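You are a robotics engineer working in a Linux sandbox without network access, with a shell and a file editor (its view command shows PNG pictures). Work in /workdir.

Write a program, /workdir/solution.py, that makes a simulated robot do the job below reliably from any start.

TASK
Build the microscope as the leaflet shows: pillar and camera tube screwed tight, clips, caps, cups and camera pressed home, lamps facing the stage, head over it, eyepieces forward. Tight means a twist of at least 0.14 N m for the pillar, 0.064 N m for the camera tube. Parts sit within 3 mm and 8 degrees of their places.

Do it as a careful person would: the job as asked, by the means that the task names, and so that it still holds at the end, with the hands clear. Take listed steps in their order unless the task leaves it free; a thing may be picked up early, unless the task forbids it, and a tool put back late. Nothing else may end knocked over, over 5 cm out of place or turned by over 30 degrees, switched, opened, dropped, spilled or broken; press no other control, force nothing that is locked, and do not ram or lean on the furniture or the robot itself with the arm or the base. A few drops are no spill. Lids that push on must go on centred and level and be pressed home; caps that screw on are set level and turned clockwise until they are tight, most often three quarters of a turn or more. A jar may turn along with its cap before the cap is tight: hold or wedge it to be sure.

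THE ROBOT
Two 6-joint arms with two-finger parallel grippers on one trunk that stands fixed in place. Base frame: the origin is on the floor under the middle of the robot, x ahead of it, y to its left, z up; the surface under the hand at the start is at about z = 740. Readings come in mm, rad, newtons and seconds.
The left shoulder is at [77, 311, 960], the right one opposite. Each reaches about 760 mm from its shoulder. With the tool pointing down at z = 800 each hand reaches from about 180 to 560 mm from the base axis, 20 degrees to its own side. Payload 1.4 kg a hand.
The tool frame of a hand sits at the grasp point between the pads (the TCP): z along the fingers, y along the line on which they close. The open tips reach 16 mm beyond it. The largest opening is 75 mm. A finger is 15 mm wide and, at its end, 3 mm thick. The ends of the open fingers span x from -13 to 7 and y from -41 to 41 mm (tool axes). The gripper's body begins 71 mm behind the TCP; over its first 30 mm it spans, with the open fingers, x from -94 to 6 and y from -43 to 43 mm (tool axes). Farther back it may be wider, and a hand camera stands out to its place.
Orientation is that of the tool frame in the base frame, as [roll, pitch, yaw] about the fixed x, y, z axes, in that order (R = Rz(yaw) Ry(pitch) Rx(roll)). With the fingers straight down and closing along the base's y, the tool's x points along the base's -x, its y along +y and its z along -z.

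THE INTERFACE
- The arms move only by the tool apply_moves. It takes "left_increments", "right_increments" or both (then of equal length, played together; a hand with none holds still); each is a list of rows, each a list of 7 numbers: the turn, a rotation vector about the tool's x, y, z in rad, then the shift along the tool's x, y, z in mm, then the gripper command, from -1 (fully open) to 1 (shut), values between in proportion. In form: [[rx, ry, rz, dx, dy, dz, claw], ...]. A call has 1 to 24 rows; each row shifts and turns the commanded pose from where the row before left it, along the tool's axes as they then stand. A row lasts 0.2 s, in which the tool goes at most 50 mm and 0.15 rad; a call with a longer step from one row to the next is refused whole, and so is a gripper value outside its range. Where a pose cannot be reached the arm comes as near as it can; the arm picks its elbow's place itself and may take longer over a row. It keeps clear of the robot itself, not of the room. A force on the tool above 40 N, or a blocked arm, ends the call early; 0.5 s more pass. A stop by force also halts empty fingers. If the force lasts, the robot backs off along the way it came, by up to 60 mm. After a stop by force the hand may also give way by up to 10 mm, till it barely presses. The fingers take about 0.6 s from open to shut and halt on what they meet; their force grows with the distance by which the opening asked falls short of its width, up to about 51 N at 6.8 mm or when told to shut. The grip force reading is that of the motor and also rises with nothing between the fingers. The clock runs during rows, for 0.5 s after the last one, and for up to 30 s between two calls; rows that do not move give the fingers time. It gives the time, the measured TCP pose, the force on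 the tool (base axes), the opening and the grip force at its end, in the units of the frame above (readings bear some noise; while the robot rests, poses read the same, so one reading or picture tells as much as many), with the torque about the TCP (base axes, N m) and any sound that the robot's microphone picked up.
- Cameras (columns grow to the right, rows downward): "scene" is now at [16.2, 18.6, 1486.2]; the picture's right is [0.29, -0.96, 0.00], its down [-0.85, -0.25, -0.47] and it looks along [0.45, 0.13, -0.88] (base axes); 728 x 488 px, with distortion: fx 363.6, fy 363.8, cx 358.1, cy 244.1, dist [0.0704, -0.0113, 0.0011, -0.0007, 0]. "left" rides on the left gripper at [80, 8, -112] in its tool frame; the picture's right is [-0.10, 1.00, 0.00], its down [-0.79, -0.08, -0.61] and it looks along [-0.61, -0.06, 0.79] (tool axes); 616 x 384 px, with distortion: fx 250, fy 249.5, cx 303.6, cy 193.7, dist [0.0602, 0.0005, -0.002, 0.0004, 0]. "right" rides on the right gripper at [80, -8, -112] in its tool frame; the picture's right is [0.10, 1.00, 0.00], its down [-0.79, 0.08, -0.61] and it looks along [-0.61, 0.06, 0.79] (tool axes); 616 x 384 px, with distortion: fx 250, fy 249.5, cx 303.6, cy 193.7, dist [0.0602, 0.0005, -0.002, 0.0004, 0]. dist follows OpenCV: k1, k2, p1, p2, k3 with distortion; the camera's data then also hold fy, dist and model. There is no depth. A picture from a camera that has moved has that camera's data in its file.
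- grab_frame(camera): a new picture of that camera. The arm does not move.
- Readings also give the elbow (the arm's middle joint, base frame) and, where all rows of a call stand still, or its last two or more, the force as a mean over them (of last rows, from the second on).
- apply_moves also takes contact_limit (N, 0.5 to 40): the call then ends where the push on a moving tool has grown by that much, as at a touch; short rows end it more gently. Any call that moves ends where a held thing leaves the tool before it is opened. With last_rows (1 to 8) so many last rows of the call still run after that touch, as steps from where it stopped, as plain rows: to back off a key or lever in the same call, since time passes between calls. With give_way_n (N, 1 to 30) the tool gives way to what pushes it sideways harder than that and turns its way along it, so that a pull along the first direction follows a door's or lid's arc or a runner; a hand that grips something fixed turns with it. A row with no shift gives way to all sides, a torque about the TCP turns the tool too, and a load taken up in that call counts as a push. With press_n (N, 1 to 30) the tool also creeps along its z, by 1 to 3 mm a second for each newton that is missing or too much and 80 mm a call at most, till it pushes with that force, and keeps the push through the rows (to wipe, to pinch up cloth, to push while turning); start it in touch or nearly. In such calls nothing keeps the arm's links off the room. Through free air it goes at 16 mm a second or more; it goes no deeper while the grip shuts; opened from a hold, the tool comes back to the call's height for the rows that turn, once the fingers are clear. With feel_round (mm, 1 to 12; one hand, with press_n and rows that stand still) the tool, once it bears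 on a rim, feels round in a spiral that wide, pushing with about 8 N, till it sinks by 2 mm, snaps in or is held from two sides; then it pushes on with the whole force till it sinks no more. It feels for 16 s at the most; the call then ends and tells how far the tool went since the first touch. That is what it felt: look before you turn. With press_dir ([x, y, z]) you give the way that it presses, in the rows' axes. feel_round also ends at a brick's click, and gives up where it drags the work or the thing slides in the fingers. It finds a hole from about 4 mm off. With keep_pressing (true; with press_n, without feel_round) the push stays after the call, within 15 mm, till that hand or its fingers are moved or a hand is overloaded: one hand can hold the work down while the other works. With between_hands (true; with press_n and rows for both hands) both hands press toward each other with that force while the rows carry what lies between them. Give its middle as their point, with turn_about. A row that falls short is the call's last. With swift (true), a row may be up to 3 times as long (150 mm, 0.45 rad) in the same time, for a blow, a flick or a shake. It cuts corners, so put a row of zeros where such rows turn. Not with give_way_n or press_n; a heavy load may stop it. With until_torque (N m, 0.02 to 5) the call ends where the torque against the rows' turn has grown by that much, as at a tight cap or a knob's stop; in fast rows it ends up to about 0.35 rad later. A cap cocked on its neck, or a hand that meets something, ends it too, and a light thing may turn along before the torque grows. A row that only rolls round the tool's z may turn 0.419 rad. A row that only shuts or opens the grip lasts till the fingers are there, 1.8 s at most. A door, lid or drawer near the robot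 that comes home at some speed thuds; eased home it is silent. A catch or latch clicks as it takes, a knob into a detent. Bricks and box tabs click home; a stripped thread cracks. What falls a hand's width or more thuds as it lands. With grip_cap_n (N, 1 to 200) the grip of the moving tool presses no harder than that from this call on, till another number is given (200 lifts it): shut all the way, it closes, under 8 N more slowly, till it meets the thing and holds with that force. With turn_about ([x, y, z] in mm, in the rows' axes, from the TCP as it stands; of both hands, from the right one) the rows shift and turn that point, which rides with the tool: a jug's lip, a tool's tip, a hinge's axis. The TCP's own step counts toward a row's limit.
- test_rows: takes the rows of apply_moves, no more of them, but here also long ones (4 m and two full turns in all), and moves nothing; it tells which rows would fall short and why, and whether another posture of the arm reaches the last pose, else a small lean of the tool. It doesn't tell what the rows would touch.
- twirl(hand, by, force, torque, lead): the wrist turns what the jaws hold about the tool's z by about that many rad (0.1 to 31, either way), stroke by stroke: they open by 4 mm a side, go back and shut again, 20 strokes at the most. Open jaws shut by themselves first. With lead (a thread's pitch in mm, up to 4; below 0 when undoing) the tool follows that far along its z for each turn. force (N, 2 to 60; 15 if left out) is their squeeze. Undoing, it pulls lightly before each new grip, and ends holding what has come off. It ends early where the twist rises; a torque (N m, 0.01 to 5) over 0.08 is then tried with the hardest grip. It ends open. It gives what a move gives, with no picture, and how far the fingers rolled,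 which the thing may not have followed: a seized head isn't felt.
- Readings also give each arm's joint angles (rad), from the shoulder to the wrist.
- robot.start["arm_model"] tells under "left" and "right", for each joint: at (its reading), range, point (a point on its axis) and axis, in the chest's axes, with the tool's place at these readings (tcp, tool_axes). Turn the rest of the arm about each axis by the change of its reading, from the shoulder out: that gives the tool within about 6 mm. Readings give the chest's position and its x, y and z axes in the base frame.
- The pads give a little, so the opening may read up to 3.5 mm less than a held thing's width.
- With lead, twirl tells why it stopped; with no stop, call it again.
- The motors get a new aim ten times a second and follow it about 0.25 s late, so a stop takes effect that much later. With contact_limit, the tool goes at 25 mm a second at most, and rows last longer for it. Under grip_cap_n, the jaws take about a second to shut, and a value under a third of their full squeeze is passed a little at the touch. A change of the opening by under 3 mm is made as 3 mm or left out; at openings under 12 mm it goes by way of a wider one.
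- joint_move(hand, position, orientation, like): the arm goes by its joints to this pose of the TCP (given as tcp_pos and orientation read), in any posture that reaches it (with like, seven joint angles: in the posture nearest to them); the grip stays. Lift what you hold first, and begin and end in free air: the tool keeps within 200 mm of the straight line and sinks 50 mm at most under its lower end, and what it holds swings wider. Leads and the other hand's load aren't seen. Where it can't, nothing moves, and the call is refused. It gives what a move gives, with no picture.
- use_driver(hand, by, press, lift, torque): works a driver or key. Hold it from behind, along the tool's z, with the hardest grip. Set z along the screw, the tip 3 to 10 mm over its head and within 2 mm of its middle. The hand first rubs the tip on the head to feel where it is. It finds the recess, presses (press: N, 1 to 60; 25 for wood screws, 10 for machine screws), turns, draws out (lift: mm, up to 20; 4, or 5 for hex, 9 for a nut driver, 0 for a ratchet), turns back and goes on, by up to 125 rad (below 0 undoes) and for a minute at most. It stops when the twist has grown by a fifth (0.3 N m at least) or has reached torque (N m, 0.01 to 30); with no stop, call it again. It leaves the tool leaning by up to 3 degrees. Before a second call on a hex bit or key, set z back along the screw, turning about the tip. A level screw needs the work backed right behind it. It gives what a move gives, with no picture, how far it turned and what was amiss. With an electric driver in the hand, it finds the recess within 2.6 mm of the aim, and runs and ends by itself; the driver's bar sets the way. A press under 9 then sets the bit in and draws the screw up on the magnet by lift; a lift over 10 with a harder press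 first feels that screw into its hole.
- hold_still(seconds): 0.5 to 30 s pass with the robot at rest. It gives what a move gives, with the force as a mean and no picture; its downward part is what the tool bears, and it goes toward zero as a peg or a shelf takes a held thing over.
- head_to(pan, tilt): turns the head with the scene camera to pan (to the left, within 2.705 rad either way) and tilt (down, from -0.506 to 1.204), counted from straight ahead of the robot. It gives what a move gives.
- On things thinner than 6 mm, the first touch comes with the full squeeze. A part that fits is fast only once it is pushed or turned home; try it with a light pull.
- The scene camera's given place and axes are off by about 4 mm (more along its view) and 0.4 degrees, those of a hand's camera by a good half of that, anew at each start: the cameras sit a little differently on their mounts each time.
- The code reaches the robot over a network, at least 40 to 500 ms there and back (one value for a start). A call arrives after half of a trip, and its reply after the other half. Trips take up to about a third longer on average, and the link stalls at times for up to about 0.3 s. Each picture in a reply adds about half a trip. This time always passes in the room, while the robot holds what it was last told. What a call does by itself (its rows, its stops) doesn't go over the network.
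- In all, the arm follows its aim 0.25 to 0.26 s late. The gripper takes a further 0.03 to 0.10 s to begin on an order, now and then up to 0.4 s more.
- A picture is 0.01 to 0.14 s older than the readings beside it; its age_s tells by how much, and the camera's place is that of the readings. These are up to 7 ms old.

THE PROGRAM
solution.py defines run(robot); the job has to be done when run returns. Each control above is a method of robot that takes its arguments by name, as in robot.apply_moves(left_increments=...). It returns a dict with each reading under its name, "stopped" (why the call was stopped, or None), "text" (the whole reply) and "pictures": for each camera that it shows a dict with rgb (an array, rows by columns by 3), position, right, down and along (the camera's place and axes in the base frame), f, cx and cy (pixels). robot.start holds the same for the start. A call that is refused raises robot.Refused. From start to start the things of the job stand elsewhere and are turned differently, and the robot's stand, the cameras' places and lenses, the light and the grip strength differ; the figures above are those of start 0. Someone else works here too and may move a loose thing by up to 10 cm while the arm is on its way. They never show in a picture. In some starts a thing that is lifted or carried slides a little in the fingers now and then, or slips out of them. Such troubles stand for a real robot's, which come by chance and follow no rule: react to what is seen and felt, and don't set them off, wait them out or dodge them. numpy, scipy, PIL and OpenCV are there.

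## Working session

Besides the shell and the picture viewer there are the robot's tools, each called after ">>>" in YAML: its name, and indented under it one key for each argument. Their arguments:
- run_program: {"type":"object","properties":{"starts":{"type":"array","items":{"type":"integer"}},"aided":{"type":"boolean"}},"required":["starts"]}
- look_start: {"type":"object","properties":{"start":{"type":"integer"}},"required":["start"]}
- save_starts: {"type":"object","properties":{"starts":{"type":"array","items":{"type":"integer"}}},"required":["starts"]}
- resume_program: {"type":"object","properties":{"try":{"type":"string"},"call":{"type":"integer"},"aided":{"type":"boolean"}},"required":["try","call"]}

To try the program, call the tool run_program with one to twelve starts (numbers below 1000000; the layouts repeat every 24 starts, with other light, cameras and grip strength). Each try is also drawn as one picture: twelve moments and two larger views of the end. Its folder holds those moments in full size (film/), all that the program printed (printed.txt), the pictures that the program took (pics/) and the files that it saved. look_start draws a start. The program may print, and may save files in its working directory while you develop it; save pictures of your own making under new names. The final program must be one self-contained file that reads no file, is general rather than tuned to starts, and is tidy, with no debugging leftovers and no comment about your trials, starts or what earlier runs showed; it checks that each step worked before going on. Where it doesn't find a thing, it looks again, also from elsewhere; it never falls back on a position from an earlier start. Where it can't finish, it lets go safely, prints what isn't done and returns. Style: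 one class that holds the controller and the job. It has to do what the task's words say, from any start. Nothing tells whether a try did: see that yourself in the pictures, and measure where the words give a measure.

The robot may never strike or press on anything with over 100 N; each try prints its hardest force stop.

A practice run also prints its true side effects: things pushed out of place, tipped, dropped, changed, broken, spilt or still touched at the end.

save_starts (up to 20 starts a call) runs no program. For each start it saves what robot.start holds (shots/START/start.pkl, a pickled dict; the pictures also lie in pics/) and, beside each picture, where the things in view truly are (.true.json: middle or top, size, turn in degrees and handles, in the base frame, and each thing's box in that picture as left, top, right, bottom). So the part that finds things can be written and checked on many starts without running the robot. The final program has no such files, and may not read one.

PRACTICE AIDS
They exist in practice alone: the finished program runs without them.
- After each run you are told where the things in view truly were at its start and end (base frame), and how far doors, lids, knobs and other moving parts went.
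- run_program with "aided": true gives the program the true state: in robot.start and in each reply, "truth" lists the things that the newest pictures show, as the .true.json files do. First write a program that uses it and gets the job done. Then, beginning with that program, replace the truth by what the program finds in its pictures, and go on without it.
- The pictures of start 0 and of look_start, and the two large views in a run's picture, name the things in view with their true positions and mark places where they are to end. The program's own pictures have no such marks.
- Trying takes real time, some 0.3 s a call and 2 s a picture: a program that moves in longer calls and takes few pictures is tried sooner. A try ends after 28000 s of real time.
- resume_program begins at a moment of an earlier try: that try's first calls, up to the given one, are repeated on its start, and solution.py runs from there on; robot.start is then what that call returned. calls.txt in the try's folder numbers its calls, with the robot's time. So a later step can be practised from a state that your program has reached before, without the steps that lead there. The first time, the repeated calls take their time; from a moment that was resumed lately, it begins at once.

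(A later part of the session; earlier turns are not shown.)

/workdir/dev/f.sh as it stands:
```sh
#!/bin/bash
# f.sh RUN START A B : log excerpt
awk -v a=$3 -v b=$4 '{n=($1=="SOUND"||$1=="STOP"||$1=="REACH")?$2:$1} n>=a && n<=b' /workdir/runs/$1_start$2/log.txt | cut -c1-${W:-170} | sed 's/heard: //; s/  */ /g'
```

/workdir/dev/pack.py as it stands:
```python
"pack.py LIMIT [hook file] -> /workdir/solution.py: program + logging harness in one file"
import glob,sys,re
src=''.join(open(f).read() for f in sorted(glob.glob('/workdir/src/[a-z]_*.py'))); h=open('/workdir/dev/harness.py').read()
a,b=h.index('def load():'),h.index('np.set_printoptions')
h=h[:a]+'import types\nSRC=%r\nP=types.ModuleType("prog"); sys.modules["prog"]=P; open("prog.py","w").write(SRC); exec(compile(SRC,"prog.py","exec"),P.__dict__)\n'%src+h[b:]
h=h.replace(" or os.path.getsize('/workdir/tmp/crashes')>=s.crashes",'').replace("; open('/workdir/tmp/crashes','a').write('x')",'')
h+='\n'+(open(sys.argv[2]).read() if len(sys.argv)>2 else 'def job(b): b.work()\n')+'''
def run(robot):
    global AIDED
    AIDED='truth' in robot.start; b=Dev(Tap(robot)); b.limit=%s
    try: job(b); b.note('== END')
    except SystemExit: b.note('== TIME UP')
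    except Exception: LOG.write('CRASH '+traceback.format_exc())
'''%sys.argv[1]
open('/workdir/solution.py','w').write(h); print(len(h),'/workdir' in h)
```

>>> run_program:
  starts: [196,200,202,203,204,206,207,208,210,211,213,214]
  aided: false

```text
start 196: the program ran to its end; ended at 3642 s after 2228 calls; force stops 4, the hardest at 40 N; side effects: none; picture: runs/048_start196/film.png
truly, at the start (base frame, mm): microscope base middle [657.0, 16.0, 760.0], turned -176.0 degrees; blue filter middle [398.0, 396.0, 755.0], turned -84.0 degrees; stage plate middle [407.0, 317.0, 756.0], turned -84.0 degrees; spot lamp middle [500.0, 449.0, 749.0], turned -65.0 degrees; spot lamp middle [512.0, 384.0, 748.0], turned 21.0 degrees; spacer sleeve middle [571.0, 209.0, 775.0], turned 117.0 degrees; focus arm middle [593.0, 331.0, 763.0], turned -87.0 degrees; microscope head middle [450.0, -294.0, 802.0], turned -122.0 degrees; eyepiece middle [336.0, 31.0, 763.0], turned -178.0 degrees; eyepiece middle [529.0, -53.0, 763.0], turned 104.0 degrees; stage clip middle [347.0, 263.0, 749.0], turned -129.0 degrees; stage clip middle [459.0, 225.0, 750.0], turned 74.0 degrees; pillar middle [643.0, -321.0, 824.0], turned -90.0 degrees; pillar cap middle [457.0, -400.0, 748.0], turned 24.0 degrees; camera tube middle [404.0, 30.0, 755.0], turned 106.0 degrees; microscope camera middle [504.0, 8.0, 758.0], turned -5.0 degrees
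truly, at the end (base frame, mm): microscope base middle [656.0, 14.0, 760.0], turned -175.0 degrees; stage plate middle [653.0, 44.0, 761.0], turned -74.0 degrees; spot lamp middle [610.0, -17.0, 787.0], turned 84.0 degrees; spot lamp middle [706.0, 6.0, 787.0], turned -119.0 degrees; spacer sleeve middle [663.0, -61.0, 805.0], turned 49.0 degrees; focus arm middle [542.0, -5.0, 773.0], turned 8.0 degrees; microscope head middle [432.0, -304.0, 802.0], turned 29.0 degrees; eyepiece middle [314.0, 62.0, 755.0], turned -145.0 degrees; eyepiece middle [486.0, -122.0, 763.0], turned -166.0 degrees; stage clip middle [677.0, 22.0, 766.0], turned -175.0 degrees; stage clip middle [633.0, 18.0, 765.0], turned -176.0 degrees; pillar middle [662.0, -61.0, 849.0], turned -23.0 degrees; pillar cap middle [662.0, -61.0, 929.0], turned 12.0 degrees; camera tube middle [353.0, 25.0, 755.0], turned 17.0 degrees; microscope camera middle [440.0, 39.0, 759.0], turned -25.0 degrees; eye cup middle [406.0, -158.0, 747.0], turned -4.0 degrees
Not done: the arm on the pillar: the arm is not in the grip.
Not done: the head on the arm: the arm is not seen where it was.
Not done: the tube on the head: its turn has not come.
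Not done: the camera on the tube: its turn has not come.
Not done: the eyepiece on the head: its turn has not come.
Not done: the eyepiece on the head: its turn has not come.
Not done: the cup on the eyepiece: its turn has not come.
Not done: the cup on the eyepiece: its turn has not come.

start 200: the program ran to its end; ended at 3694 s after 2058 calls; force stops 0; side effects: none; picture: runs/048_start200/film.png
truly, at the start (base frame, mm): microscope base middle [531.0, 134.0, 760.0], turned -88.0 degrees; blue filter middle [397.0, 552.0, 755.0], turned -89.0 degrees; stage plate middle [399.0, 472.0, 756.0], turned -89.0 degrees; spot lamp middle [321.0, 405.0, 751.0], turned 40.0 degrees; spot lamp middle [571.0, 284.0, 748.0], turned -81.0 degrees; spacer sleeve middle [522.0, 570.0, 775.0], turned 151.0 degrees; focus arm middle [711.0, 498.0, 763.0], turned 107.0 degrees; microscope head middle [812.0, -233.0, 802.0], turned 95.0 degrees; eyepiece middle [367.0, -182.0, 763.0], turned 166.0 degrees; eyepiece middle [455.0, -252.0, 763.0], turned -47.0 degrees; stage clip middle [488.0, 498.0, 745.0], turned 38.0 degrees; stage clip middle [323.0, 518.0, 748.0], turned -165.0 degrees; pillar middle [572.0, -189.0, 824.0], turned -95.0 degrees; pillar cap middle [718.0, -133.0, 748.0], turned 89.0 degrees; camera tube middle [352.0, 103.0, 755.0], turned 127.0 degrees; microscope camera middle [435.0, -62.0, 758.0], turned -89.0 degrees
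truly, at the end (base frame, mm): microscope base middle [532.0, 135.0, 760.0], turned -88.0 degrees; stage plate middle [502.0, 133.0, 761.0], turned -100.0 degrees; spot lamp middle [541.0, 186.0, 787.0], turned -36.0 degrees; spot lamp middle [545.0, 84.0, 787.0], turned -141.0 degrees; spacer sleeve middle [607.0, 137.0, 805.0], turned 57.0 degrees; focus arm middle [548.0, 136.0, 862.0], turned -89.0 degrees; microscope head middle [483.0, 134.0, 884.0], turned -87.0 degrees; eyepiece middle [440.0, 160.0, 940.0], turned 133.0 degrees; eyepiece middle [443.0, 104.0, 940.0], turned 35.0 degrees; stage clip middle [525.0, 157.0, 765.0], turned -91.0 degrees; stage clip middle [526.0, 112.0, 765.0], turned -87.0 degrees; pillar middle [607.0, 137.0, 849.0], turned -23.0 degrees; pillar cap middle [606.0, 137.0, 929.0], turned -142.0 degrees; camera tube middle [509.0, 136.0, 937.0], turned 102.0 degrees; microscope camera middle [508.0, 136.0, 969.0], turned 97.0 degrees; eye cup middle [427.0, 160.0, 963.0], turned 41.0 degrees
The microscope is built.

start 202: the program ran to its end; ended at 3233 s after 1689 calls; force stops 0; side effects: none; picture: runs/048_start202/film.png
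truly, at the start (base frame, mm): microscope base middle [514.0, 13.0, 760.0], turned -91.0 degrees; blue filter middle [388.0, 403.0, 755.0], turned -91.0 degrees; stage plate middle [386.0, 323.0, 756.0], turned -91.0 degrees; spot lamp middle [477.0, 143.0, 748.0], turned -143.0 degrees; spot lamp middle [334.0, -23.0, 748.0], turned 112.0 degrees; spacer sleeve middle [701.0, 295.0, 775.0], turned -109.0 degrees; focus arm middle [560.0, 253.0, 763.0], turned -1.0 degrees; microscope head middle [648.0, -169.0, 802.0], turned 21.0 degrees; eyepiece middle [275.0, 20.0, 763.0], turned 145.0 degrees; eyepiece middle [367.0, -416.0, 763.0], turned 151.0 degrees; stage clip middle [637.0, 404.0, 745.0], turned 99.0 degrees; stage clip middle [488.0, 244.0, 745.0], turned -113.0 degrees; pillar middle [508.0, -352.0, 824.0], turned -93.0 degrees; pillar cap middle [479.0, -136.0, 748.0], turned -22.0 degrees; camera tube middle [633.0, -438.0, 755.0], turned 7.0 degrees; microscope camera middle [324.0, -120.0, 758.0], turned -11.0 degrees
truly, at the end (base frame, mm): microscope base middle [514.0, 12.0, 760.0], turned -91.0 degrees; stage plate middle [485.0, 13.0, 761.0], turned -179.0 degrees; spot lamp middle [525.0, -38.0, 787.0], turned -145.0 degrees; spot lamp middle [527.0, 63.0, 787.0], turned -39.0 degrees; spacer sleeve middle [590.0, 11.0, 805.0], turned -93.0 degrees; focus arm middle [531.0, 13.0, 862.0], turned -93.0 degrees; microscope head middle [466.0, 15.0, 884.0], turned -91.0 degrees; eyepiece middle [425.0, 44.0, 941.0], turned 99.0 degrees; eyepiece middle [424.0, -12.0, 940.0], turned 177.0 degrees; stage clip middle [508.0, -10.0, 765.0], turned -91.0 degrees; stage clip middle [509.0, 35.0, 765.0], turned -92.0 degrees; pillar middle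 [589.0, 11.0, 849.0], turned -20.0 degrees; pillar cap middle [589.0, 11.0, 929.0], turned -11.0 degrees; camera tube middle [492.0, 15.0, 937.0], turned 105.0 degrees; microscope camera middle [492.0, 15.0, 969.0], turned 86.0 degrees; eye cup middle [411.0, -12.0, 963.0], turned -86.0 degrees
The microscope is built.

start 203: the program ran to its end; ended at 2884 s after 1597 calls; force stops 0; side effects: none; picture: runs/048_start203/film.png
truly, at the start (base frame, mm): microscope base middle [532.0, 56.0, 760.0], turned -83.0 degrees; blue filter middle [366.0, 447.0, 755.0], turned -82.0 degrees; stage plate middle [378.0, 368.0, 756.0], turned -82.0 degrees; spot lamp middle [312.0, -99.0, 748.0], turned -113.0 degrees; spot lamp middle [573.0, 178.0, 748.0], turned -20.0 degrees; spacer sleeve middle [596.0, 399.0, 775.0], turned 106.0 degrees; focus arm middle [584.0, 282.0, 763.0], turned -105.0 degrees; microscope head middle [680.0, -107.0, 772.0], turned 150.0 degrees; eyepiece middle [291.0, -169.0, 763.0], turned 151.0 degrees; eyepiece middle [363.0, -313.0, 763.0], turned 102.0 degrees; stage clip middle [332.0, 273.0, 749.0], turned -175.0 degrees; stage clip middle [337.0, 182.0, 750.0], turned 151.0 degrees; pillar middle [582.0, -262.0, 824.0], turned -84.0 degrees; pillar cap middle [426.0, -89.0, 748.0], turned 49.0 degrees; camera tube middle [364.0, 58.0, 755.0], turned 2.0 degrees; microscope camera middle [330.0, -42.0, 758.0], turned -56.0 degrees
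truly, at the end (base frame, mm): microscope base middle [533.0, 56.0, 760.0], turned -83.0 degrees; stage plate middle [503.0, 52.0, 761.0], turned -178.0 degrees; spot lamp middle [537.0, 108.0, 787.0], turned -33.0 degrees; spot lamp middle [550.0, 7.0, 787.0], turned -134.0 degrees; spacer sleeve middle [607.0, 65.0, 805.0], turned 65.0 degrees; focus arm middle [549.0, 59.0, 862.0], turned -84.0 degrees; microscope head middle [484.0, 52.0, 884.0], turned -83.0 degrees; eyepiece middle [447.0, 19.0, 940.0], turned 117.0 degrees; eyepiece middle [440.0, 75.0, 940.0], turned 75.0 degrees; stage clip middle [524.0, 78.0, 765.0], turned -86.0 degrees; pillar cap middle [607.0, 65.0, 929.0], turned 73.0 degrees; camera tube middle [510.0, 55.0, 937.0], turned 138.0 degrees; microscope camera middle [509.0, 55.0, 969.0], turned 6.0 degrees; eye cup middle [426.0, 73.0, 963.0], turned -110.0 degrees; eye cup middle [433.0, 17.0, 963.0], turned -98.0 degrees
The microscope is built.

start 204: the program ran to its end; ended at 3028 s after 1486 calls; force stops 0; side effects: none; picture: runs/048_start204/film.png
truly, at the start (base frame, mm): microscope base middle [471.0, 103.0, 760.0], turned -82.0 degrees; blue filter middle [347.0, 522.0, 755.0], turned -84.0 degrees; stage plate middle [356.0, 442.0, 756.0], turned -84.0 degrees; spot lamp middle [665.0, 212.0, 748.0], turned 174.0 degrees; spot lamp middle [547.0, 453.0, 748.0], turned 4.0 degrees; spacer sleeve middle [562.0, 531.0, 775.0], turned -131.0 degrees; focus arm middle [553.0, 331.0, 763.0], turned 62.0 degrees; microscope head middle [372.0, -115.0, 802.0], turned -63.0 degrees; eyepiece middle [300.0, 81.0, 763.0], turned -103.0 degrees; eyepiece middle [339.0, -276.0, 763.0], turned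 143.0 degrees; stage clip middle [338.0, 330.0, 750.0], turned 84.0 degrees; stage clip middle [683.0, 407.0, 745.0], turned -81.0 degrees; pillar middle [533.0, -204.0, 824.0], turned -93.0 degrees; pillar cap middle [414.0, -220.0, 748.0], turned 124.0 degrees; camera tube middle [420.0, -295.0, 755.0], turned -111.0 degrees; microscope camera middle [663.0, -21.0, 758.0], turned 29.0 degrees
truly, at the end (base frame, mm): microscope base middle [472.0, 103.0, 760.0], turned -82.0 degrees; stage plate middle [442.0, 98.0, 761.0], turned -67.0 degrees; spot lamp middle [490.0, 54.0, 787.0], turned -134.0 degrees; spot lamp middle [476.0, 155.0, 787.0], turned -31.0 degrees; spacer sleeve middle [546.0, 113.0, 805.0], turned -178.0 degrees; focus arm middle [488.0, 106.0, 862.0], turned -83.0 degrees; microscope head middle [423.0, 97.0, 884.0], turned -81.0 degrees; eyepiece middle [378.0, 118.0, 940.0], turned -110.0 degrees; eyepiece middle [387.0, 63.0, 940.0], turned 125.0 degrees; stage clip middle [468.0, 80.0, 765.0], turned -82.0 degrees; stage clip middle [462.0, 124.0, 765.0], turned -82.0 degrees; pillar middle [546.0, 113.0, 849.0], turned -104.0 degrees; pillar cap middle [546.0, 113.0, 929.0], turned 107.0 degrees; camera tube middle [449.0, 101.0, 937.0], turned -85.0 degrees; microscope camera middle [448.0, 101.0, 969.0], turned 10.0 degrees; eye cup middle [365.0, 116.0, 963.0], turned 16.0 degrees
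The microscope is built.

start 206: the program ran to its end; ended at 3229 s after 1830 calls; force stops 0; side effects: none; picture: runs/048_start206/film.png
truly, at the start (base frame, mm): microscope base middle [499.0, 50.0, 760.0], turned -90.0 degrees; blue filter middle [339.0, 428.0, 755.0], turned -90.0 degrees; stage plate middle [338.0, 348.0, 756.0], turned -90.0 degrees; spot lamp middle [518.0, 164.0, 748.0], turned 104.0 degrees; spot lamp middle [428.0, 228.0, 754.0], turned -82.0 degrees; spacer sleeve middle [599.0, 446.0, 775.0], turned -56.0 degrees; focus arm middle [539.0, 292.0, 763.0], turned 0.0 degrees; microscope head middle [639.0, -107.0, 802.0], turned -106.0 degrees; eyepiece middle [316.0, -52.0, 763.0], turned -105.0 degrees; eyepiece middle [407.0, -106.0, 763.0], turned 162.0 degrees; stage clip middle [301.0, 32.0, 745.0], turned 180.0 degrees; stage clip middle [680.0, 166.0, 745.0], turned -19.0 degrees; pillar middle [559.0, -255.0, 824.0], turned -90.0 degrees; pillar cap middle [393.0, -393.0, 748.0], turned -133.0 degrees; camera tube middle [553.0, -430.0, 755.0], turned 105.0 degrees; microscope camera middle [382.0, -312.0, 758.0], turned 52.0 degrees
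truly, at the end (base frame, mm): microscope base middle [499.0, 50.0, 760.0], turned -90.0 degrees; stage plate middle [470.0, 50.0, 761.0], turned 161.0 degrees; spot lamp middle [510.0, 101.0, 787.0], turned -38.0 degrees; spot lamp middle [511.0, 0.0, 787.0], turned -143.0 degrees; spacer sleeve middle [574.0, 50.0, 805.0], turned -103.0 degrees; focus arm middle [516.0, 51.0, 862.0], turned -91.0 degrees; microscope head middle [451.0, 52.0, 884.0], turned -90.0 degrees; eyepiece middle [410.0, 80.0, 941.0], turned -116.0 degrees; eyepiece middle [410.0, 24.0, 940.0], turned 168.0 degrees; stage clip middle [493.0, 73.0, 765.0], turned -91.0 degrees; pillar middle [574.0, 50.0, 849.0], turned -38.0 degrees; pillar cap middle [574.0, 50.0, 929.0], turned -119.0 degrees; camera tube middle [477.0, 51.0, 937.0], turned -94.0 degrees; microscope camera middle [476.0, 51.0, 969.0], turned 3.0 degrees; eye cup middle [396.0, 23.0, 963.0], turned 146.0 degrees; eye cup middle [396.0, 80.0, 963.0], turned -90.0 degrees
The microscope is built.

start 207: the program ran to its end; ended at 3484 s after 1923 calls; force stops 0; side effects: none; picture: runs/048_start207/film.png
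truly, at the start (base frame, mm): microscope base middle [520.0, 133.0, 760.0], turned -91.0 degrees; blue filter middle [355.0, 521.0, 755.0], turned -91.0 degrees; stage plate middle [354.0, 441.0, 756.0], turned -91.0 degrees; spot lamp middle [390.0, 570.0, 752.0], turned 166.0 degrees; spot lamp middle [592.0, 533.0, 748.0], turned -93.0 degrees; spacer sleeve middle [644.0, 261.0, 775.0], turned -56.0 degrees; focus arm middle [508.0, 545.0, 763.0], turned 173.0 degrees; microscope head middle [637.0, -321.0, 802.0], turned -27.0 degrees; eyepiece middle [509.0, 322.0, 763.0], turned 114.0 degrees; eyepiece middle [418.0, -22.0, 763.0], turned 35.0 degrees; stage clip middle [341.0, 153.0, 745.0], turned 41.0 degrees; stage clip middle [276.0, 525.0, 747.0], turned -152.0 degrees; pillar middle [588.0, -165.0, 824.0], turned -98.0 degrees; pillar cap middle [397.0, -262.0, 748.0], turned -157.0 degrees; camera tube middle [511.0, -320.0, 755.0], turned 156.0 degrees; microscope camera middle [327.0, -291.0, 758.0], turned -109.0 degrees
truly, at the end (base frame, mm): microscope base middle [521.0, 133.0, 760.0], turned -91.0 degrees; stage plate middle [491.0, 134.0, 761.0], turned -80.0 degrees; spot lamp middle [533.0, 184.0, 787.0], turned -41.0 degrees; spot lamp middle [531.0, 82.0, 787.0], turned -143.0 degrees; spacer sleeve middle [596.0, 132.0, 805.0], turned -69.0 degrees; focus arm middle [537.0, 132.0, 862.0], turned -91.0 degrees; microscope head middle [471.0, 133.0, 884.0], turned -90.0 degrees; eyepiece middle [430.0, 161.0, 941.0], turned 35.0 degrees; eyepiece middle [429.0, 105.0, 940.0], turned 53.0 degrees; stage clip middle [515.0, 155.0, 765.0], turned -92.0 degrees; stage clip middle [514.0, 111.0, 765.0], turned -91.0 degrees; pillar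 middle [596.0, 131.0, 849.0], turned -104.0 degrees; pillar cap middle [595.0, 131.0, 929.0], turned -48.0 degrees; camera tube middle [497.0, 133.0, 937.0], turned 108.0 degrees; microscope camera middle [496.0, 132.0, 969.0], turned -92.0 degrees; eye cup middle [416.0, 105.0, 963.0], turned -42.0 degrees
The microscope is built.

start 208: the program ran to its end; ended at 4241 s after 2002 calls; force stops 0; side effects: ms head on the floor; picture: runs/048_start208/film.png
truly, at the start (base frame, mm): microscope base middle [539.0, 66.0, 760.0], turned -86.0 degrees; blue filter middle [454.0, 473.0, 755.0], turned -92.0 degrees; stage plate middle [450.0, 393.0, 756.0], turned -92.0 degrees; spot lamp middle [507.0, 503.0, 751.0], turned -123.0 degrees; spot lamp middle [610.0, 516.0, 748.0], turned 167.0 degrees; spacer sleeve middle [614.0, 459.0, 775.0], turned -40.0 degrees; focus arm middle [627.0, 220.0, 763.0], turned -93.0 degrees; microscope head middle [745.0, -190.0, 782.0], turned -136.0 degrees; eyepiece middle [418.0, -112.0, 763.0], turned -21.0 degrees; eyepiece middle [516.0, -378.0, 763.0], turned -91.0 degrees; stage clip middle [421.0, 323.0, 750.0], turned -121.0 degrees; stage clip middle [444.0, 513.0, 748.0], turned 53.0 degrees; pillar middle [629.0, -249.0, 824.0], turned -91.0 degrees; pillar cap middle [516.0, -433.0, 748.0], turned 121.0 degrees; camera tube middle [369.0, -248.0, 755.0], turned -172.0 degrees; microscope camera middle [374.0, -9.0, 758.0], turned 10.0 degrees
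truly, at the end (base frame, mm): microscope base middle [540.0, 66.0, 760.0], turned -86.0 degrees; stage plate middle [510.0, 64.0, 761.0], turned -165.0 degrees; spot lamp middle [548.0, 116.0, 787.0], turned -30.0 degrees; spot lamp middle [555.0, 17.0, 787.0], turned -142.0 degrees; spacer sleeve middle [615.0, 71.0, 805.0], turned -29.0 degrees; focus arm middle [556.0, 67.0, 862.0], turned -85.0 degrees; microscope head middle [301.0, 106.0, 42.0], turned 89.0 degrees; eyepiece middle [418.0, -112.0, 763.0], turned -21.0 degrees; eyepiece middle [516.0, -378.0, 763.0], turned -91.0 degrees; stage clip middle [532.0, 87.0, 765.0], turned -86.0 degrees; stage clip middle [535.0, 43.0, 765.0], turned -83.0 degrees; pillar middle [615.0, 71.0, 849.0], turned -83.0 degrees; pillar cap middle [615.0, 71.0, 929.0], turned -128.0 degrees; camera tube middle [369.0, -248.0, 755.0], turned -172.0 degrees; microscope camera middle [366.0, -12.0, 758.0], turned 30.0 degrees; eye cup middle [493.0, -235.0, 747.0], turned 1.0 degrees
Not done: the head on the arm: the head is not found.
Not done: the tube on the head: its turn has not come.
Not done: the camera on the tube: its turn has not come.
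Not done: the eyepiece on the head: its turn has not come.
Not done: the eyepiece on the head: its turn has not come.
Not done: the cup on the eyepiece: its turn has not come.
Not done: the cup on the eyepiece: its turn has not come.

start 210: the program ran to its end; ended at 3613 s after 1761 calls; force stops 0; side effects: none; picture: runs/048_start210/film.png
truly, at the start (base frame, mm): microscope base middle [538.0, 134.0, 760.0], turned -88.0 degrees; blue filter middle [383.0, 575.0, 755.0], turned -92.0 degrees; stage plate middle [380.0, 495.0, 756.0], turned -92.0 degrees; spot lamp middle [317.0, -12.0, 748.0], turned -38.0 degrees; spot lamp middle [522.0, 459.0, 748.0], turned -118.0 degrees; spacer sleeve middle [565.0, 560.0, 775.0], turned -60.0 degrees; focus arm middle [652.0, 470.0, 763.0], turned 85.0 degrees; microscope head middle [461.0, -146.0, 807.0], turned 108.0 degrees; eyepiece middle [462.0, -308.0, 763.0], turned -169.0 degrees; eyepiece middle [410.0, -271.0, 763.0], turned -166.0 degrees; stage clip middle [445.0, 424.0, 749.0], turned -54.0 degrees; stage clip middle [296.0, 262.0, 745.0], turned -88.0 degrees; pillar middle [542.0, -173.0, 824.0], turned -80.0 degrees; pillar cap middle [664.0, -61.0, 748.0], turned 87.0 degrees; camera tube middle [506.0, 317.0, 755.0], turned 139.0 degrees; microscope camera middle [328.0, -177.0, 758.0], turned -35.0 degrees
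truly, at the end (base frame, mm): microscope base middle [539.0, 134.0, 760.0], turned -88.0 degrees; stage plate middle [509.0, 133.0, 761.0], turned -106.0 degrees; spot lamp middle [548.0, 185.0, 787.0], turned -35.0 degrees; spot lamp middle [552.0, 84.0, 787.0], turned -140.0 degrees; spacer sleeve middle [614.0, 137.0, 805.0], turned -125.0 degrees; focus arm middle [555.0, 134.0, 862.0], turned -87.0 degrees; microscope head middle [490.0, 131.0, 884.0], turned -88.0 degrees; eyepiece middle [450.0, 102.0, 940.0], turned -82.0 degrees; eyepiece middle [448.0, 158.0, 941.0], turned -68.0 degrees; stage clip middle [532.0, 156.0, 765.0], turned -89.0 degrees; stage clip middle [533.0, 112.0, 765.0], turned -89.0 degrees; pillar middle [614.0, 137.0, 849.0], turned -35.0 degrees; pillar cap middle [614.0, 137.0, 929.0], turned 179.0 degrees; camera tube middle [516.0, 132.0, 937.0], turned 103.0 degrees; microscope camera middle [516.0, 132.0, 969.0], turned -1.0 degrees; eye cup middle [435.0, 157.0, 963.0], turned 96.0 degrees
The microscope is built.

start 211: the program ran to its end; ended at 3525 s after 1923 calls; force stops 0; side effects: none; picture: runs/048_start211/film.png
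truly, at the start (base frame, mm): microscope base middle [444.0, 136.0, 760.0], turned -92.0 degrees; blue filter middle [400.0, 562.0, 755.0], turned -91.0 degrees; stage plate middle [399.0, 482.0, 756.0], turned -91.0 degrees; spot lamp middle [584.0, 164.0, 748.0], turned 9.0 degrees; spot lamp middle [294.0, 26.0, 748.0], turned 1.0 degrees; spacer sleeve middle [659.0, 513.0, 775.0], turned -43.0 degrees; focus arm middle [595.0, 400.0, 763.0], turned 71.0 degrees; microscope head middle [689.0, -83.0, 772.0], turned 55.0 degrees; eyepiece middle [289.0, 209.0, 763.0], turned -81.0 degrees; eyepiece middle [318.0, -93.0, 763.0], turned -98.0 degrees; stage clip middle [551.0, 586.0, 745.0], turned 67.0 degrees; stage clip middle [273.0, 64.0, 745.0], turned -135.0 degrees; pillar middle [562.0, -153.0, 824.0], turned -91.0 degrees; pillar cap middle [474.0, -315.0, 748.0], turned 71.0 degrees; camera tube middle [386.0, -143.0, 755.0], turned -7.0 degrees; microscope camera middle [401.0, -312.0, 758.0], turned 114.0 degrees
truly, at the end (base frame, mm): microscope base middle [444.0, 136.0, 760.0], turned -92.0 degrees; stage plate middle [415.0, 137.0, 761.0], turned -170.0 degrees; spot lamp middle [454.0, 84.0, 787.0], turned -142.0 degrees; spot lamp middle [457.0, 186.0, 787.0], turned -39.0 degrees; spacer sleeve middle [519.0, 133.0, 805.0], turned 82.0 degrees; focus arm middle [461.0, 136.0, 862.0], turned -93.0 degrees; microscope head middle [396.0, 138.0, 884.0], turned -92.0 degrees; eyepiece middle [356.0, 168.0, 940.0], turned 106.0 degrees; eyepiece middle [354.0, 112.0, 941.0], turned -132.0 degrees; stage clip middle [438.0, 114.0, 765.0], turned -92.0 degrees; stage clip middle [439.0, 158.0, 765.0], turned -94.0 degrees; pillar middle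 [519.0, 134.0, 849.0], turned -74.0 degrees; pillar cap middle [519.0, 134.0, 929.0], turned -164.0 degrees; camera tube middle [422.0, 138.0, 937.0], turned -83.0 degrees; microscope camera middle [421.0, 138.0, 969.0], turned -87.0 degrees; eye cup middle [340.0, 112.0, 963.0], turned -25.0 degrees
The microscope is built.

start 213: the program ran to its end; ended at 2957 s after 1620 calls; force stops 0; side effects: none; picture: runs/048_start213/film.png
truly, at the start (base frame, mm): microscope base middle [504.0, 46.0, 760.0], turned -96.0 degrees; blue filter middle [291.0, 459.0, 755.0], turned -84.0 degrees; stage plate middle [299.0, 379.0, 756.0], turned -84.0 degrees; spot lamp middle [378.0, 322.0, 751.0], turned -172.0 degrees; spot lamp middle [290.0, 325.0, 753.0], turned 75.0 degrees; spacer sleeve middle [659.0, 481.0, 775.0], turned -92.0 degrees; focus arm middle [556.0, 262.0, 763.0], turned 141.0 degrees; microscope head middle [458.0, -188.0, 811.0], turned -104.0 degrees; eyepiece middle [317.0, -21.0, 763.0], turned 104.0 degrees; eyepiece middle [583.0, -419.0, 763.0], turned -137.0 degrees; stage clip middle [254.0, 250.0, 750.0], turned -55.0 degrees; stage clip middle [440.0, 242.0, 745.0], turned -22.0 degrees; pillar middle [452.0, -290.0, 824.0], turned -104.0 degrees; pillar cap middle [411.0, -411.0, 748.0], turned -95.0 degrees; camera tube middle [273.0, -219.0, 755.0], turned -30.0 degrees; microscope camera middle [254.0, -100.0, 758.0], turned -58.0 degrees
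truly, at the end (base frame, mm): microscope base middle [505.0, 46.0, 760.0], turned -96.0 degrees; stage plate middle [475.0, 49.0, 761.0], turned 144.0 degrees; spot lamp middle [521.0, 95.0, 787.0], turned -44.0 degrees; spot lamp middle [510.0, -6.0, 787.0], turned -147.0 degrees; spacer sleeve middle [579.0, 38.0, 805.0], turned -149.0 degrees; focus arm middle [521.0, 45.0, 862.0], turned -97.0 degrees; microscope head middle [456.0, 53.0, 884.0], turned -96.0 degrees; eyepiece middle [418.0, 86.0, 940.0], turned 106.0 degrees; eyepiece middle [413.0, 30.0, 941.0], turned -40.0 degrees; stage clip middle [496.0, 25.0, 765.0], turned -95.0 degrees; stage clip middle [501.0, 69.0, 765.0], turned -96.0 degrees; pillar middle [579.0, 38.0, 849.0], turned -104.0 degrees; pillar cap middle [579.0, 38.0, 929.0], turned 15.0 degrees; camera tube middle [482.0, 51.0, 937.0], turned -101.0 degrees; microscope camera middle [482.0, 51.0, 969.0], turned 82.0 degrees; eye cup middle [399.0, 32.0, 963.0], turned -116.0 degrees
The microscope is built.

start 214: the program ran to its end; ended at 3163 s after 1641 calls; force stops 0; side effects: none; picture: runs/048_start214/film.png
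truly, at the start (base frame, mm): microscope base middle [477.0, 65.0, 760.0], turned -88.0 degrees; blue filter middle [350.0, 439.0, 755.0], turned -89.0 degrees; stage plate middle [352.0, 359.0, 756.0], turned -89.0 degrees; spot lamp middle [487.0, 299.0, 748.0], turned -179.0 degrees; spot lamp middle [507.0, 204.0, 748.0], turned -74.0 degrees; spacer sleeve middle [635.0, 264.0, 775.0], turned 115.0 degrees; focus arm middle [581.0, 481.0, 763.0], turned 100.0 degrees; microscope head middle [725.0, -264.0, 802.0], turned 47.0 degrees; eyepiece middle [314.0, 11.0, 763.0], turned -57.0 degrees; eyepiece middle [317.0, -165.0, 763.0], turned 79.0 degrees; stage clip middle [336.0, 504.0, 745.0], turned -2.0 degrees; stage clip middle [669.0, 379.0, 745.0], turned 178.0 degrees; pillar middle [576.0, -249.0, 824.0], turned -85.0 degrees; pillar cap middle [446.0, -187.0, 748.0], turned -19.0 degrees; camera tube middle [471.0, 185.0, 755.0], turned -3.0 degrees; microscope camera middle [340.0, -64.0, 758.0], turned -8.0 degrees
truly, at the end (base frame, mm): microscope base middle [477.0, 65.0, 760.0], turned -88.0 degrees; stage plate middle [448.0, 64.0, 761.0], turned -69.0 degrees; spot lamp middle [487.0, 116.0, 787.0], turned -37.0 degrees; spot lamp middle [490.0, 15.0, 787.0], turned -141.0 degrees; spacer sleeve middle [552.0, 67.0, 805.0], turned 105.0 degrees; focus arm middle [494.0, 66.0, 862.0], turned -88.0 degrees; microscope head middle [429.0, 64.0, 884.0], turned -88.0 degrees; eyepiece middle [387.0, 90.0, 940.0], turned -77.0 degrees; eyepiece middle [389.0, 34.0, 940.0], turned 59.0 degrees; stage clip middle [470.0, 87.0, 765.0], turned -89.0 degrees; stage clip middle [472.0, 43.0, 765.0], turned -88.0 degrees; pillar middle [552.0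, 67.0, 849.0], turned -65.0 degrees; pillar cap middle [552.0, 67.0, 929.0], turned -11.0 degrees; camera tube middle [455.0, 64.0, 937.0], turned 100.0 degrees; microscope camera middle [454.0, 64.0, 969.0], turned 1.0 degrees; eye cup middle [375.0, 34.0, 963.0], turned -71.0 degrees
The microscope is built.
```

```bash
cd /workdir/dev
python story.py 048 2>&1 | cut -c1-420
```

```text
048_start196 filt:156 plat:123 {160 arm has been moved; 252 left arm stopped: out of reach} clip:458 {351 something is in way at clip; 404 POP; 541 clip does not lie over plate x2} clip:125 lamp:166 lamp:134 pill:174 slee:42 FAILED arm:248 {1399 left arm stopped: stopped in row 24 (left hand): arm was blocked; 1400 R: left arm stopped: stopped in row 3 (left hand): force on tool passe; 1401 R: left arm stopped: stopp
048_start200 filt:299 {116 (clip LOST clip LOST); 186 filter is not in grip; 214 left arm stopped: stopped in row 7 (left hand): held thing left tool} plat:79 clip:192 {407 left arm cannot reach; 422 R: clip could not be laid down flat} clip:103 lamp:62 lamp:129 pill:158 slee:39 arm:103 cap:96 head:221 {1304 arm is not seen where it was; 1347 R: head could not be laid down flat} tube:171 head:17 came:87 {1693 left ar
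048_start202 filt:140 plat:77 clip:83 clip:149 lamp:100 {452 left arm stopped: out of reach} lamp:112 pill:154 slee:40 arm:73 cap:42 head:137 tube:182 head:88 came:48 eyep:44 eyep:45 cup:41 cup:41 head:34 lamp:16 lamp:25 
048_start203 filt:127 plat:96 clip:80 clip:120 lamp:68 lamp:99 pill:171 slee:35 arm:44 cap:47 head:121 tube:199 head:73 came:43 eyep:42 eyep:42 cup:39 cup:46 head:33 lamp:26 lamp:31 
048_start204 filt:139 plat:75 clip:87 clip:121 lamp:87 lamp:112 pill:171 slee:41 arm:64 cap:38 head:56 tube:122 head:43 came:62 eyep:37 eyep:41 cup:49 cup:57 head:33 lamp:20 lamp:17 
048_start206 filt:144 plat:66 clip:233 clip:284 lamp:55 lamp:115 pill:150 slee:39 arm:56 cap:41 head:58 tube:155 head:78 came:53 eyep:51 eyep:40 cup:41 cup:43 head:39 lamp:23 lamp:18 head:33 
048_start207 filt:143 plat:113 clip:122 clip:146 lamp:88 {543 something is in way at lamp} lamp:133 pill:158 slee:38 arm:85 cap:124 {1026 no hand reaches cap and its seat} head:128 {1185 right arm stopped: stopped in row 13 (right hand): held thing left too} tube:169 head:56 {1452 cup has been moved} came:88 {1521 something is in way at camera} eyep:30 eyep:44 cup:66 cup:39 head:47 lamp:16 head:35 lamp:51 
048_start208 filt:204 {101 (lamp LOST)} plat:60 clip:156 clip:556 {453 no hand reaches clip and its seat; 534 clip is not in grip x2; 713 something is in way of clip; 802 right arm cannot reach; 826 clip has been moved} lamp:54 lamp:122 pill:143 slee:37 arm:41 cap:91 FAILED head:538 {1554 THUD; 1556 head has been moved; 1581 (head LOST); 1631 (head LOST); 1681 (head LOST); 1722 (head LOST); 1722 head is not found; 17
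048_start210 filt:163 plat:100 clip:92 clip:119 lamp:183 lamp:118 pill:149 slee:39 arm:78 cap:86 head:110 tube:164 head:18 came:52 eyep:62 {1477 eyepiece has been moved} eyep:43 cup:42 cup:74 lamp:34 lamp:21 
048_start211 filt:164 plat:60 clip:178 clip:326 {488 something is in way of clip; 509 no hand reaches clip and its seat} lamp:54 lamp:146 {802 left arm stopped: stopped in row 9 (left hand): held thing left tool} pill:135 slee:70 {1077 left arm stopped: stopped in row 8 (left hand): held thing left tool} arm:69 cap:39 head:152 tube:135 head:76 came:45 eyep:44 eyep:40 cup:44 cup:43 head:52 lamp:16 lamp:19 
048_start213 filt:152 plat:93 clip:160 clip:111 lamp:173 {565 left arm stopped: stopped in row 8 (left hand): held thing left tool} lamp:56 pill:165 slee:43 arm:77 cap:40 head:47 tube:137 head:44 came:44 eyep:33 eyep:45 cup:38 cup:70 {1463 cup has been moved} head:37 lamp:15 lamp:22 
048_start214 filt:140 plat:86 clip:152 clip:196 lamp:82 lamp:83 pill:136 slee:37 arm:66 cap:60 head:120 tube:140 head:40 came:45 eyep:36 eyep:40 cup:40 cup:50 head:35 lamp:17 lamp:24 
```

```bash
cd /workdir/dev; a=$(grep "SAVED cap" ../runs/048_start208/log.txt | cut -d' ' -f1); ./f.sh 048 208 $a $((a+330)) | grep -v "find \|retrace\|review scene" | head -70
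```

```text
1464 confirm cap 0.83 [0.1 0.3 0.2] tilt 0.42 yaw 0.00
1464 == DONE cap 
1464 == SAVED cap clock 2881 cpu 404 real 3840
1464 plan head 14.30 ((right 63.78) (left 74.90))
1470 review right (0.50)
1494 review right (0.41)
1498 grasp head [0.4 -1.0 -1.7|0.1 0.3 -0.0] 62.50 61.50
1503 review right (0.40)
1503 held 0.40 62.50
1528 review right (0.33)
1528 held 0.33 62.50
1534 down [0.8 1.2 2.4|0.9 -0.3 0.1]
1538 review right (0.52)
1538 plan head 5.58 ((left 74.93))
1545 review left (0.78)
1547 review left (0.77)
1550 grasp head [-0.2 -0.9 -0.2|0.0 -0.4 0.0] 36.10 36.00
1552 dragged to [-13.8 9.3 -10.8|2.3 2.6 -1.0] [-69. -1.5 0. ] 
 SOUND 1554 thud thud
1556 review left (0.15)
1556 TROUBLE the head has been moved
1559 SEARCH False (head)
1581 SEARCHED (head LOST) MB 1504
1581 == SAVED search clock 3075 cpu 438 real 4083
1581 SEARCH True (head)
1631 SEARCHED (head LOST) MB 1504
1631 == SAVED search clock 3208 cpu 475 real 4246
1631 SEARCH True (head)
1681 SEARCHED (head LOST) MB 1504
1681 == SAVED search clock 3340 cpu 516 real 4444
1681 SEARCH True (head)
1722 SEARCHED (head LOST) MB 1504
1722 == SAVED search clock 3440 cpu 549 real 4606
1722 TROUBLE the head is not found
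1722 SEARCH True (head)
1772 SEARCHED (head LOST) MB 1504
1772 == SAVED search clock 3600 cpu 583 real 4765
1772 TROUBLE the head is not found
1772 SEARCH True (head)
```

```bash
cd /workdir/dev; W=200 ./f.sh 048 196 1340 1700 | grep -v "find \|review scene" | head -110
```

```text
1344 review left (0.84)
1346 review left (0.85)
1349 grasp sleeve [1.4 -0.8 0.3|0.0 0.2 -0.2] 30.80 32.00
1351 review left (0.85)
1351 held 0.85 30.80
1354 review left (0.85 None)
1354 held 0.85 30.80
1359 watch (0.84 0.78) (None None 0.46 0.85) [ -0.4 -0.9 160.5] 
1359 poised [0. 0.] [-0.2 -1.1 0.7|-0.5 -0.4 -0.0]
1360 dipped 158 [ 0.6 0.1 155.1]
1361 push 3 [ 1.3 0.2 131.3] [-4.2 3. -1.6]
1363 watch (0.86 0.80) (None None 0.46 0.84) [ 1.9 0. 130.4] 
1366 lowered 5.00 [ -4.2 1.4 118.2] [-9.4 4.7 7.2]
1367 lowered 8.00 [ -9.3 5.4 120.2] [-8.3 4.3 12.3]
1368 lowered 8.00 [ 0.4 0.8 59.6] [ 8.6 -4.5 3.8]
1369 lowered 8.00 [-1. 2.2 9.3] [ 5.6 -3.9 2.8]
1370 lowered 8.00 [-2.5 3.1 -1.2] [-5.2 2.6 10.3]
1371 push 9.00 [-3. 3.1 -1.4] [-8.2 4.7 12. ]
1372 push 4.00 [-0.7 1.6 -2.7] [-4.3 2.5 2.5]
1375 confirm sleeve None [0. 0. 0.] tilt 0.00 yaw 0.00
1378 confirm sleeve 0.83 [-0.1 0.3 0.4] tilt 0.35 yaw 0.00
1378 == DONE sleeve 
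1378 == SAVED sleeve clock 2331 cpu 196 real 3134
1378 plan arm 5.13 ((left 52.13))
1383 review left (0.80)
1389 review left (0.69)
1395 grasp arm [-0.2 1.1 -1.3|0.0 0.1 0.0] 64.00 64.00
1397 review left (0.70)
1397 held 0.70 64.00
 STOP 1399 stopped in row 24 (left hand): the arm was blocked; the commanded pose is now the measured one
1399 TROUBLE the left arm stopped: stopped in row 24 (left hand): the arm was blocked; the commanded pose is now the measured one
 STOP 1400 stopped in row 3 (left hand): the force on the tool passed its limit at 40 N (the readings are from after the stop); the commanded pose is now the measured one
1400 TROUBLE in recovery the left arm stopped: stopped in row 3 (left hand): the force on the tool passed its limit at 40 N (the readings are from after the stop); the commanded pose is now the measur
 STOP 1401 stopped in row 7 (left hand): the force on the tool passed its limit at 40 N (the readings are from after the stop); the commanded pose is now the measured one
1401 TROUBLE in recovery the left arm stopped: stopped in row 7 (left hand): the force on the tool passed its limit at 40 N (the readings are from after the stop); the commanded pose is now the measur
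 STOP 1402 stopped in row 6 (left hand): the force on the tool passed its limit at 40 N (the readings are from after the stop); the commanded pose is now the measured one
1402 TROUBLE in recovery the left arm stopped: stopped in row 6 (left hand): the force on the tool passed its limit at 40 N (the readings are from after the stop); the commanded pose is now the measur
 STOP 1405 stopped in row 2 (left hand): the force on the tool passed its limit at 40 N (the readings are from after the stop); the commanded pose is now the measured one
1405 TROUBLE in recovery the left arm stopped: stopped in row 2 (left hand): the force on the tool passed its limit at 40 N (the readings are from after the stop); the commanded pose is now the measur
1405 TROUBLE ABANDON left
 STOP 1406 stopped in row 1 (left hand): the force on the tool changed by as much as was asked; the commanded pose now lies on the row's line, as far along as the tool got
1411 SEARCH False (arm)
1432 SEARCHED () MB 345
1432 == SAVED search clock 2438 cpu 217 real 3270
1432 plan arm 5.38 ((right 52.45))
1437 review right (0.66)
1444 MOVED small tray 0.09 0.58 [-3.7 13.8 -4.5|2.2 0.3 4.6]
1444 review right (0.65)
1456 grasp arm [0.4 0.1 -0.4|-0.9 0.1 -1.3] 64.00 64.00
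1458 review right (0.71)
1458 held 0.71 64.00
1462 review right (0.60 None)
1462 held 0.60 64.00
1465 MOVED small tray 0.24 0.43 [4.5 -28.3 0.3|-0.1 -0.2 -6.1]
1465 watch (0.62 0.39) (None None 0.50 None) [ 1.2 -1.8 118. ] 
1470 watch (0.60 0.56) (None None 0.55 None) [-0.2 -0.9 95.7] 
1470 poised [0. 0.] [-0.0 -0.8 -4.5|0.3 0.1 0.0]
1472 dipped 88 [ 0.4 -0.2 83.2]
1473 push 3 [-1.7 -0.7 82.7] [-1.2 -0.3 3.9]
1475 watch (0.58 0.52) (None None 0.79 None) [-1.8 -1. 83.2] 
1477 lowered 5.00 [-2.9 1.5 81.7] [-5. -0.3 8.9]
1478 lowered 8.00 [-3.6 1.6 82.8] [-6.1 -0.9 12. ]
1479 lowered 11.00 [-4.3 1.7 83. ] [-9.1 -2.5 14.7]
1480 lowered 14.00 [-5.1 2.9 83.3] [-10.7 -1.4 18.2]
1481 lowered 17.00 [-5.1 3.2 82.4] [-10.9 -3.7 21.2]
 STOP 1482 stopped in row 3 (right hand): the arm was blocked; the commanded pose is now the measured one
1485 retrace arm 0.28 0.28 [0. 0.]
1485 confirm arm 0.30 [0. 0. 0.] tilt 0.00 yaw 88.22
1488 retrace arm 0.21 0.32 [-18. 0.]
1488 confirm arm 0.25 [0. 0. 0.] tilt 0.00 yaw 88.22
1490 retrace arm 0.12 0.24 [18. 0.]
1490 confirm arm 0.13 [0. 0. 0.] tilt 0.00 yaw 88.22
1490 stroke arm left [-88.2 0. ] 0.92 75.17 [ -0. -39.4 28. ]
1494 TROUBLE the tube has been moved
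1496 SEARCH False (tube)
1499 retrace arm 0.19 0.30 [-36. 0.]
1504 retrace arm 0.11 0.12 [9. 0.]
1507 SEARCHED () MB 345
1507 == SAVED search clock 2585 cpu 229 real 3492
1507 stroke arm left [-88.2 0. ] 0.92 67.67 [ -0. -39.4 28. ]
1512 retrace arm 0.15 0.31 [-9. 0.]
1512 review left (0.15)
1515 retrace arm 0.20 0.27 [-45. 0.]
1515 review left (0.30)
1519 grasp arm [1.8 0.2 0.4|0.0 0.1 -0.1] 0.00 64.00
1521 TROUBLE the arm is not in the grip
1523 stroke arm left [-88.2 0. ] 1.00 82.65 [ -0. -39.4 28. ]
1527 retrace arm 0.31 0.33 [-9. 0.]
1527 review left (0.29)
1530 retrace arm 0.19 0.20 [72. 0.]
1530 review left (0.16)
1536 grasp arm [-0.3 -0.4 -0.9|0.2 -0.7 0.8] 0.00 64.00
1538 TROUBLE the arm is not in the grip
1542 stroke arm left [-88.2 0. ] 0.83 60.15 [ -0. -39.4 28. ]
1545 TROUBLE the camera has been moved
1548 SEARCH False (camera)
1552 retrace arm 0.00 0.42 [27. 0.]
1556 retrace arm 0.09 0.33 [-45. 0.]
1560 SEARCHED () MB 345
1560 == SAVED search clock 2688 cpu 237 real 3638
1560 stroke arm right [-88.2 0. ] 0.33 52.73 [-0. -0. 34.]
1565 retrace arm 0.16 0.21 [27. 0.]
1565 review right (0.15)
1570 retrace arm 0.12 0.23 [9. 0.]
1570 review right (0.09)
1574 grasp arm [-0.8 0.6 0.0|0.6 0.2 0.5] 21.10 44.40
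1576 TROUBLE the arm is not in the grip
1579 stroke arm right [-88.2 0. ] 0.33 52.73 [-0. -0. 34.]
1583 retrace arm 0.16 0.22 [45. 0.]
1583 review right (0.15)
```

```bash
cd /workdir/dev; grep -E "^(139[5-9]|140[0-9]) " ../runs/048_start196/joints.txt | cut -c1-200; S=330 C=4 python show.py 048_start196 1397 1412 1414 '1432' '1462' 1465 1470 1474 1475 1485 1488 1490; ls ../runs/048_start196/seen | sort -n | awk '{n=$1+0} n>1390&&n<1492' | tr '\n' ' '
```

```text
1395 l lag [-0. 15. -9.  7. -5. -0.] fr [ 4. 17. 10. 11.  6.  7.] tcp [681.5 283.9 773.8] w 64.0 f [-2.3  0.   0.7]
1396 l lag [  2. -25.  -9.   8.  -1.  -0.] fr [ 4. 19. 11. 13.  6.  7.] tcp [678.8 285.1 792.3] w 64.0 f [ 0.6  0.  -5.5]
1399 l lag [ 0. 22. 28. 44. -4.  0.] fr [ 4. 20. 12. 12.  7.  7.] tcp [634.    3.7 925.8] w 64.0 f [-2.3  0.2 -5.1]
1400 l lag [ 1. 23. 23. 39. -6. -1.] fr [ 4. 20. 12. 11.  7.  7.] tcp [621.6  10.1 885.7] w 64.0 f [ 7.5 -3.9 -2.8]
1401 l lag [ 1. 30.  5. 42. -3.  1.] fr [ 4. 20. 11. 11.  7.  7.] tcp [614.   15.8 860.8] w 64.0 f [-3.7  3.2 -2. ]
1402 l lag [ 0. 30.  8. 43. -6. -0.] fr [ 4. 20. 11. 10.  7.  7.] tcp [612.8  16.9 853.7] w 64.0 f [ 9.6 -4.2  0.4]
1403 l lag [   0.  112. -149.   85.   -6.    1.] fr [ 4. 20. 11. 11.  7.  7.] tcp [611.5  17.3 876.6] w 64.0 f [-16.7   8.6  -5.8]
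1405 l lag [-0. 22. 25. 28. -6. -1.] fr [ 4. 20. 11. 10.  7.  7.] tcp [603.2  22.2 854.6] w 64.0 f [ 7.3 -3.5  0.9]
1406 l lag [ 1. 28. 11. 38. -5.  0.] fr [ 4. 20. 11. 10.  7.  7.] tcp [605.9  21.  862.3] w 64.0 f [ 4.6 -1.2  4.7]
1407 l lag [  1.   2. -41.   7.   1.  -0.] fr [ 4. 18. 10.  9.  6.  7.] tcp [601.4  23.3 851.2] w 74.9 f [ 1.1 -0.9  0.7]
1408 l lag [  6. -52.  17. -42.  10.   7.] fr [ 4. 17. 10.  8.  6.  7.] tcp [578.8  37.2 861.7] w 74.9 f [ 5.7 -2.4  0. ]
1397.pkl 1412.pkl 1414.pkl 1416.pkl 1418.pkl 1419.pkl 1422.pkl 1425.pkl 1428.pkl 1429.pkl 1436.pkl 1437.pkl 1443.pkl 1444.pkl 1458.pkl 1462.pkl 1464.pkl 1465.pkl 1469.pkl 1470.pkl 1474.pkl 1475.pkl 1485.pkl 1488.pkl 1490.pkl Traceback (most recent call last):
  File "/workdir/dev/show.py", line 13, in <module>
    n,_,k=a.partition(':'); name,p,B=seen(run,n); C=B.camera(name,p)[0]; sc=B.scene(); raw=k.endswith('!'); k=k.rstrip('!'); z=1
                                     ~~~~^^^^^^^
  File "/workdir/dev/show.py", line 8, in seen
    name,rgb,K,D,read,B=undump(f'{run}/seen/{n}.pkl'); p=Picture(dict(rgb=rgb,f=K[0,0],fy=K[1,1],cx=K[0,2],cy=K[1,2],dist=D,position=read[:3,3],right=read[:3,0],down=read[:3,1],along=read[:3,2]),B.__dict__.setdefault('balances',{}).get(name,np.ones(3,np.float32))); return name,p,B
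                        ~~~~~~^^^^^^^^^^^^^^^^^^^^^^^
  File "/workdir/dev/show.py", line 6, in undump
    u=pickle.Unpickler(open(f,'rb')); u.persistent_load=lambda k:SHAPES[k]; return u.load()
                       ~~~~^^^^^^^^
FileNotFoundError: [Errno 2] No such file or directory: '/workdir/runs/048_start196/seen/1432.pkl'
```

```bash
cd /workdir/dev; S=400 C=4 python show.py 048_start196 1397 '1412:pillar*2.2!' '1436:pillar*2.2' 1462 1464 1465 1469 1470 1474 1475 1485 1488; python - <<'EOF'
import cv2
im=cv2.imread('/workdir/tmp/m.png'); cv2.imwrite('/workdir/tmp/m.png',cv2.resize(im,None,fx=0.8,fy=0.8,interpolation=cv2.INTER_AREA))
EOF
```

```text
(no output)
```

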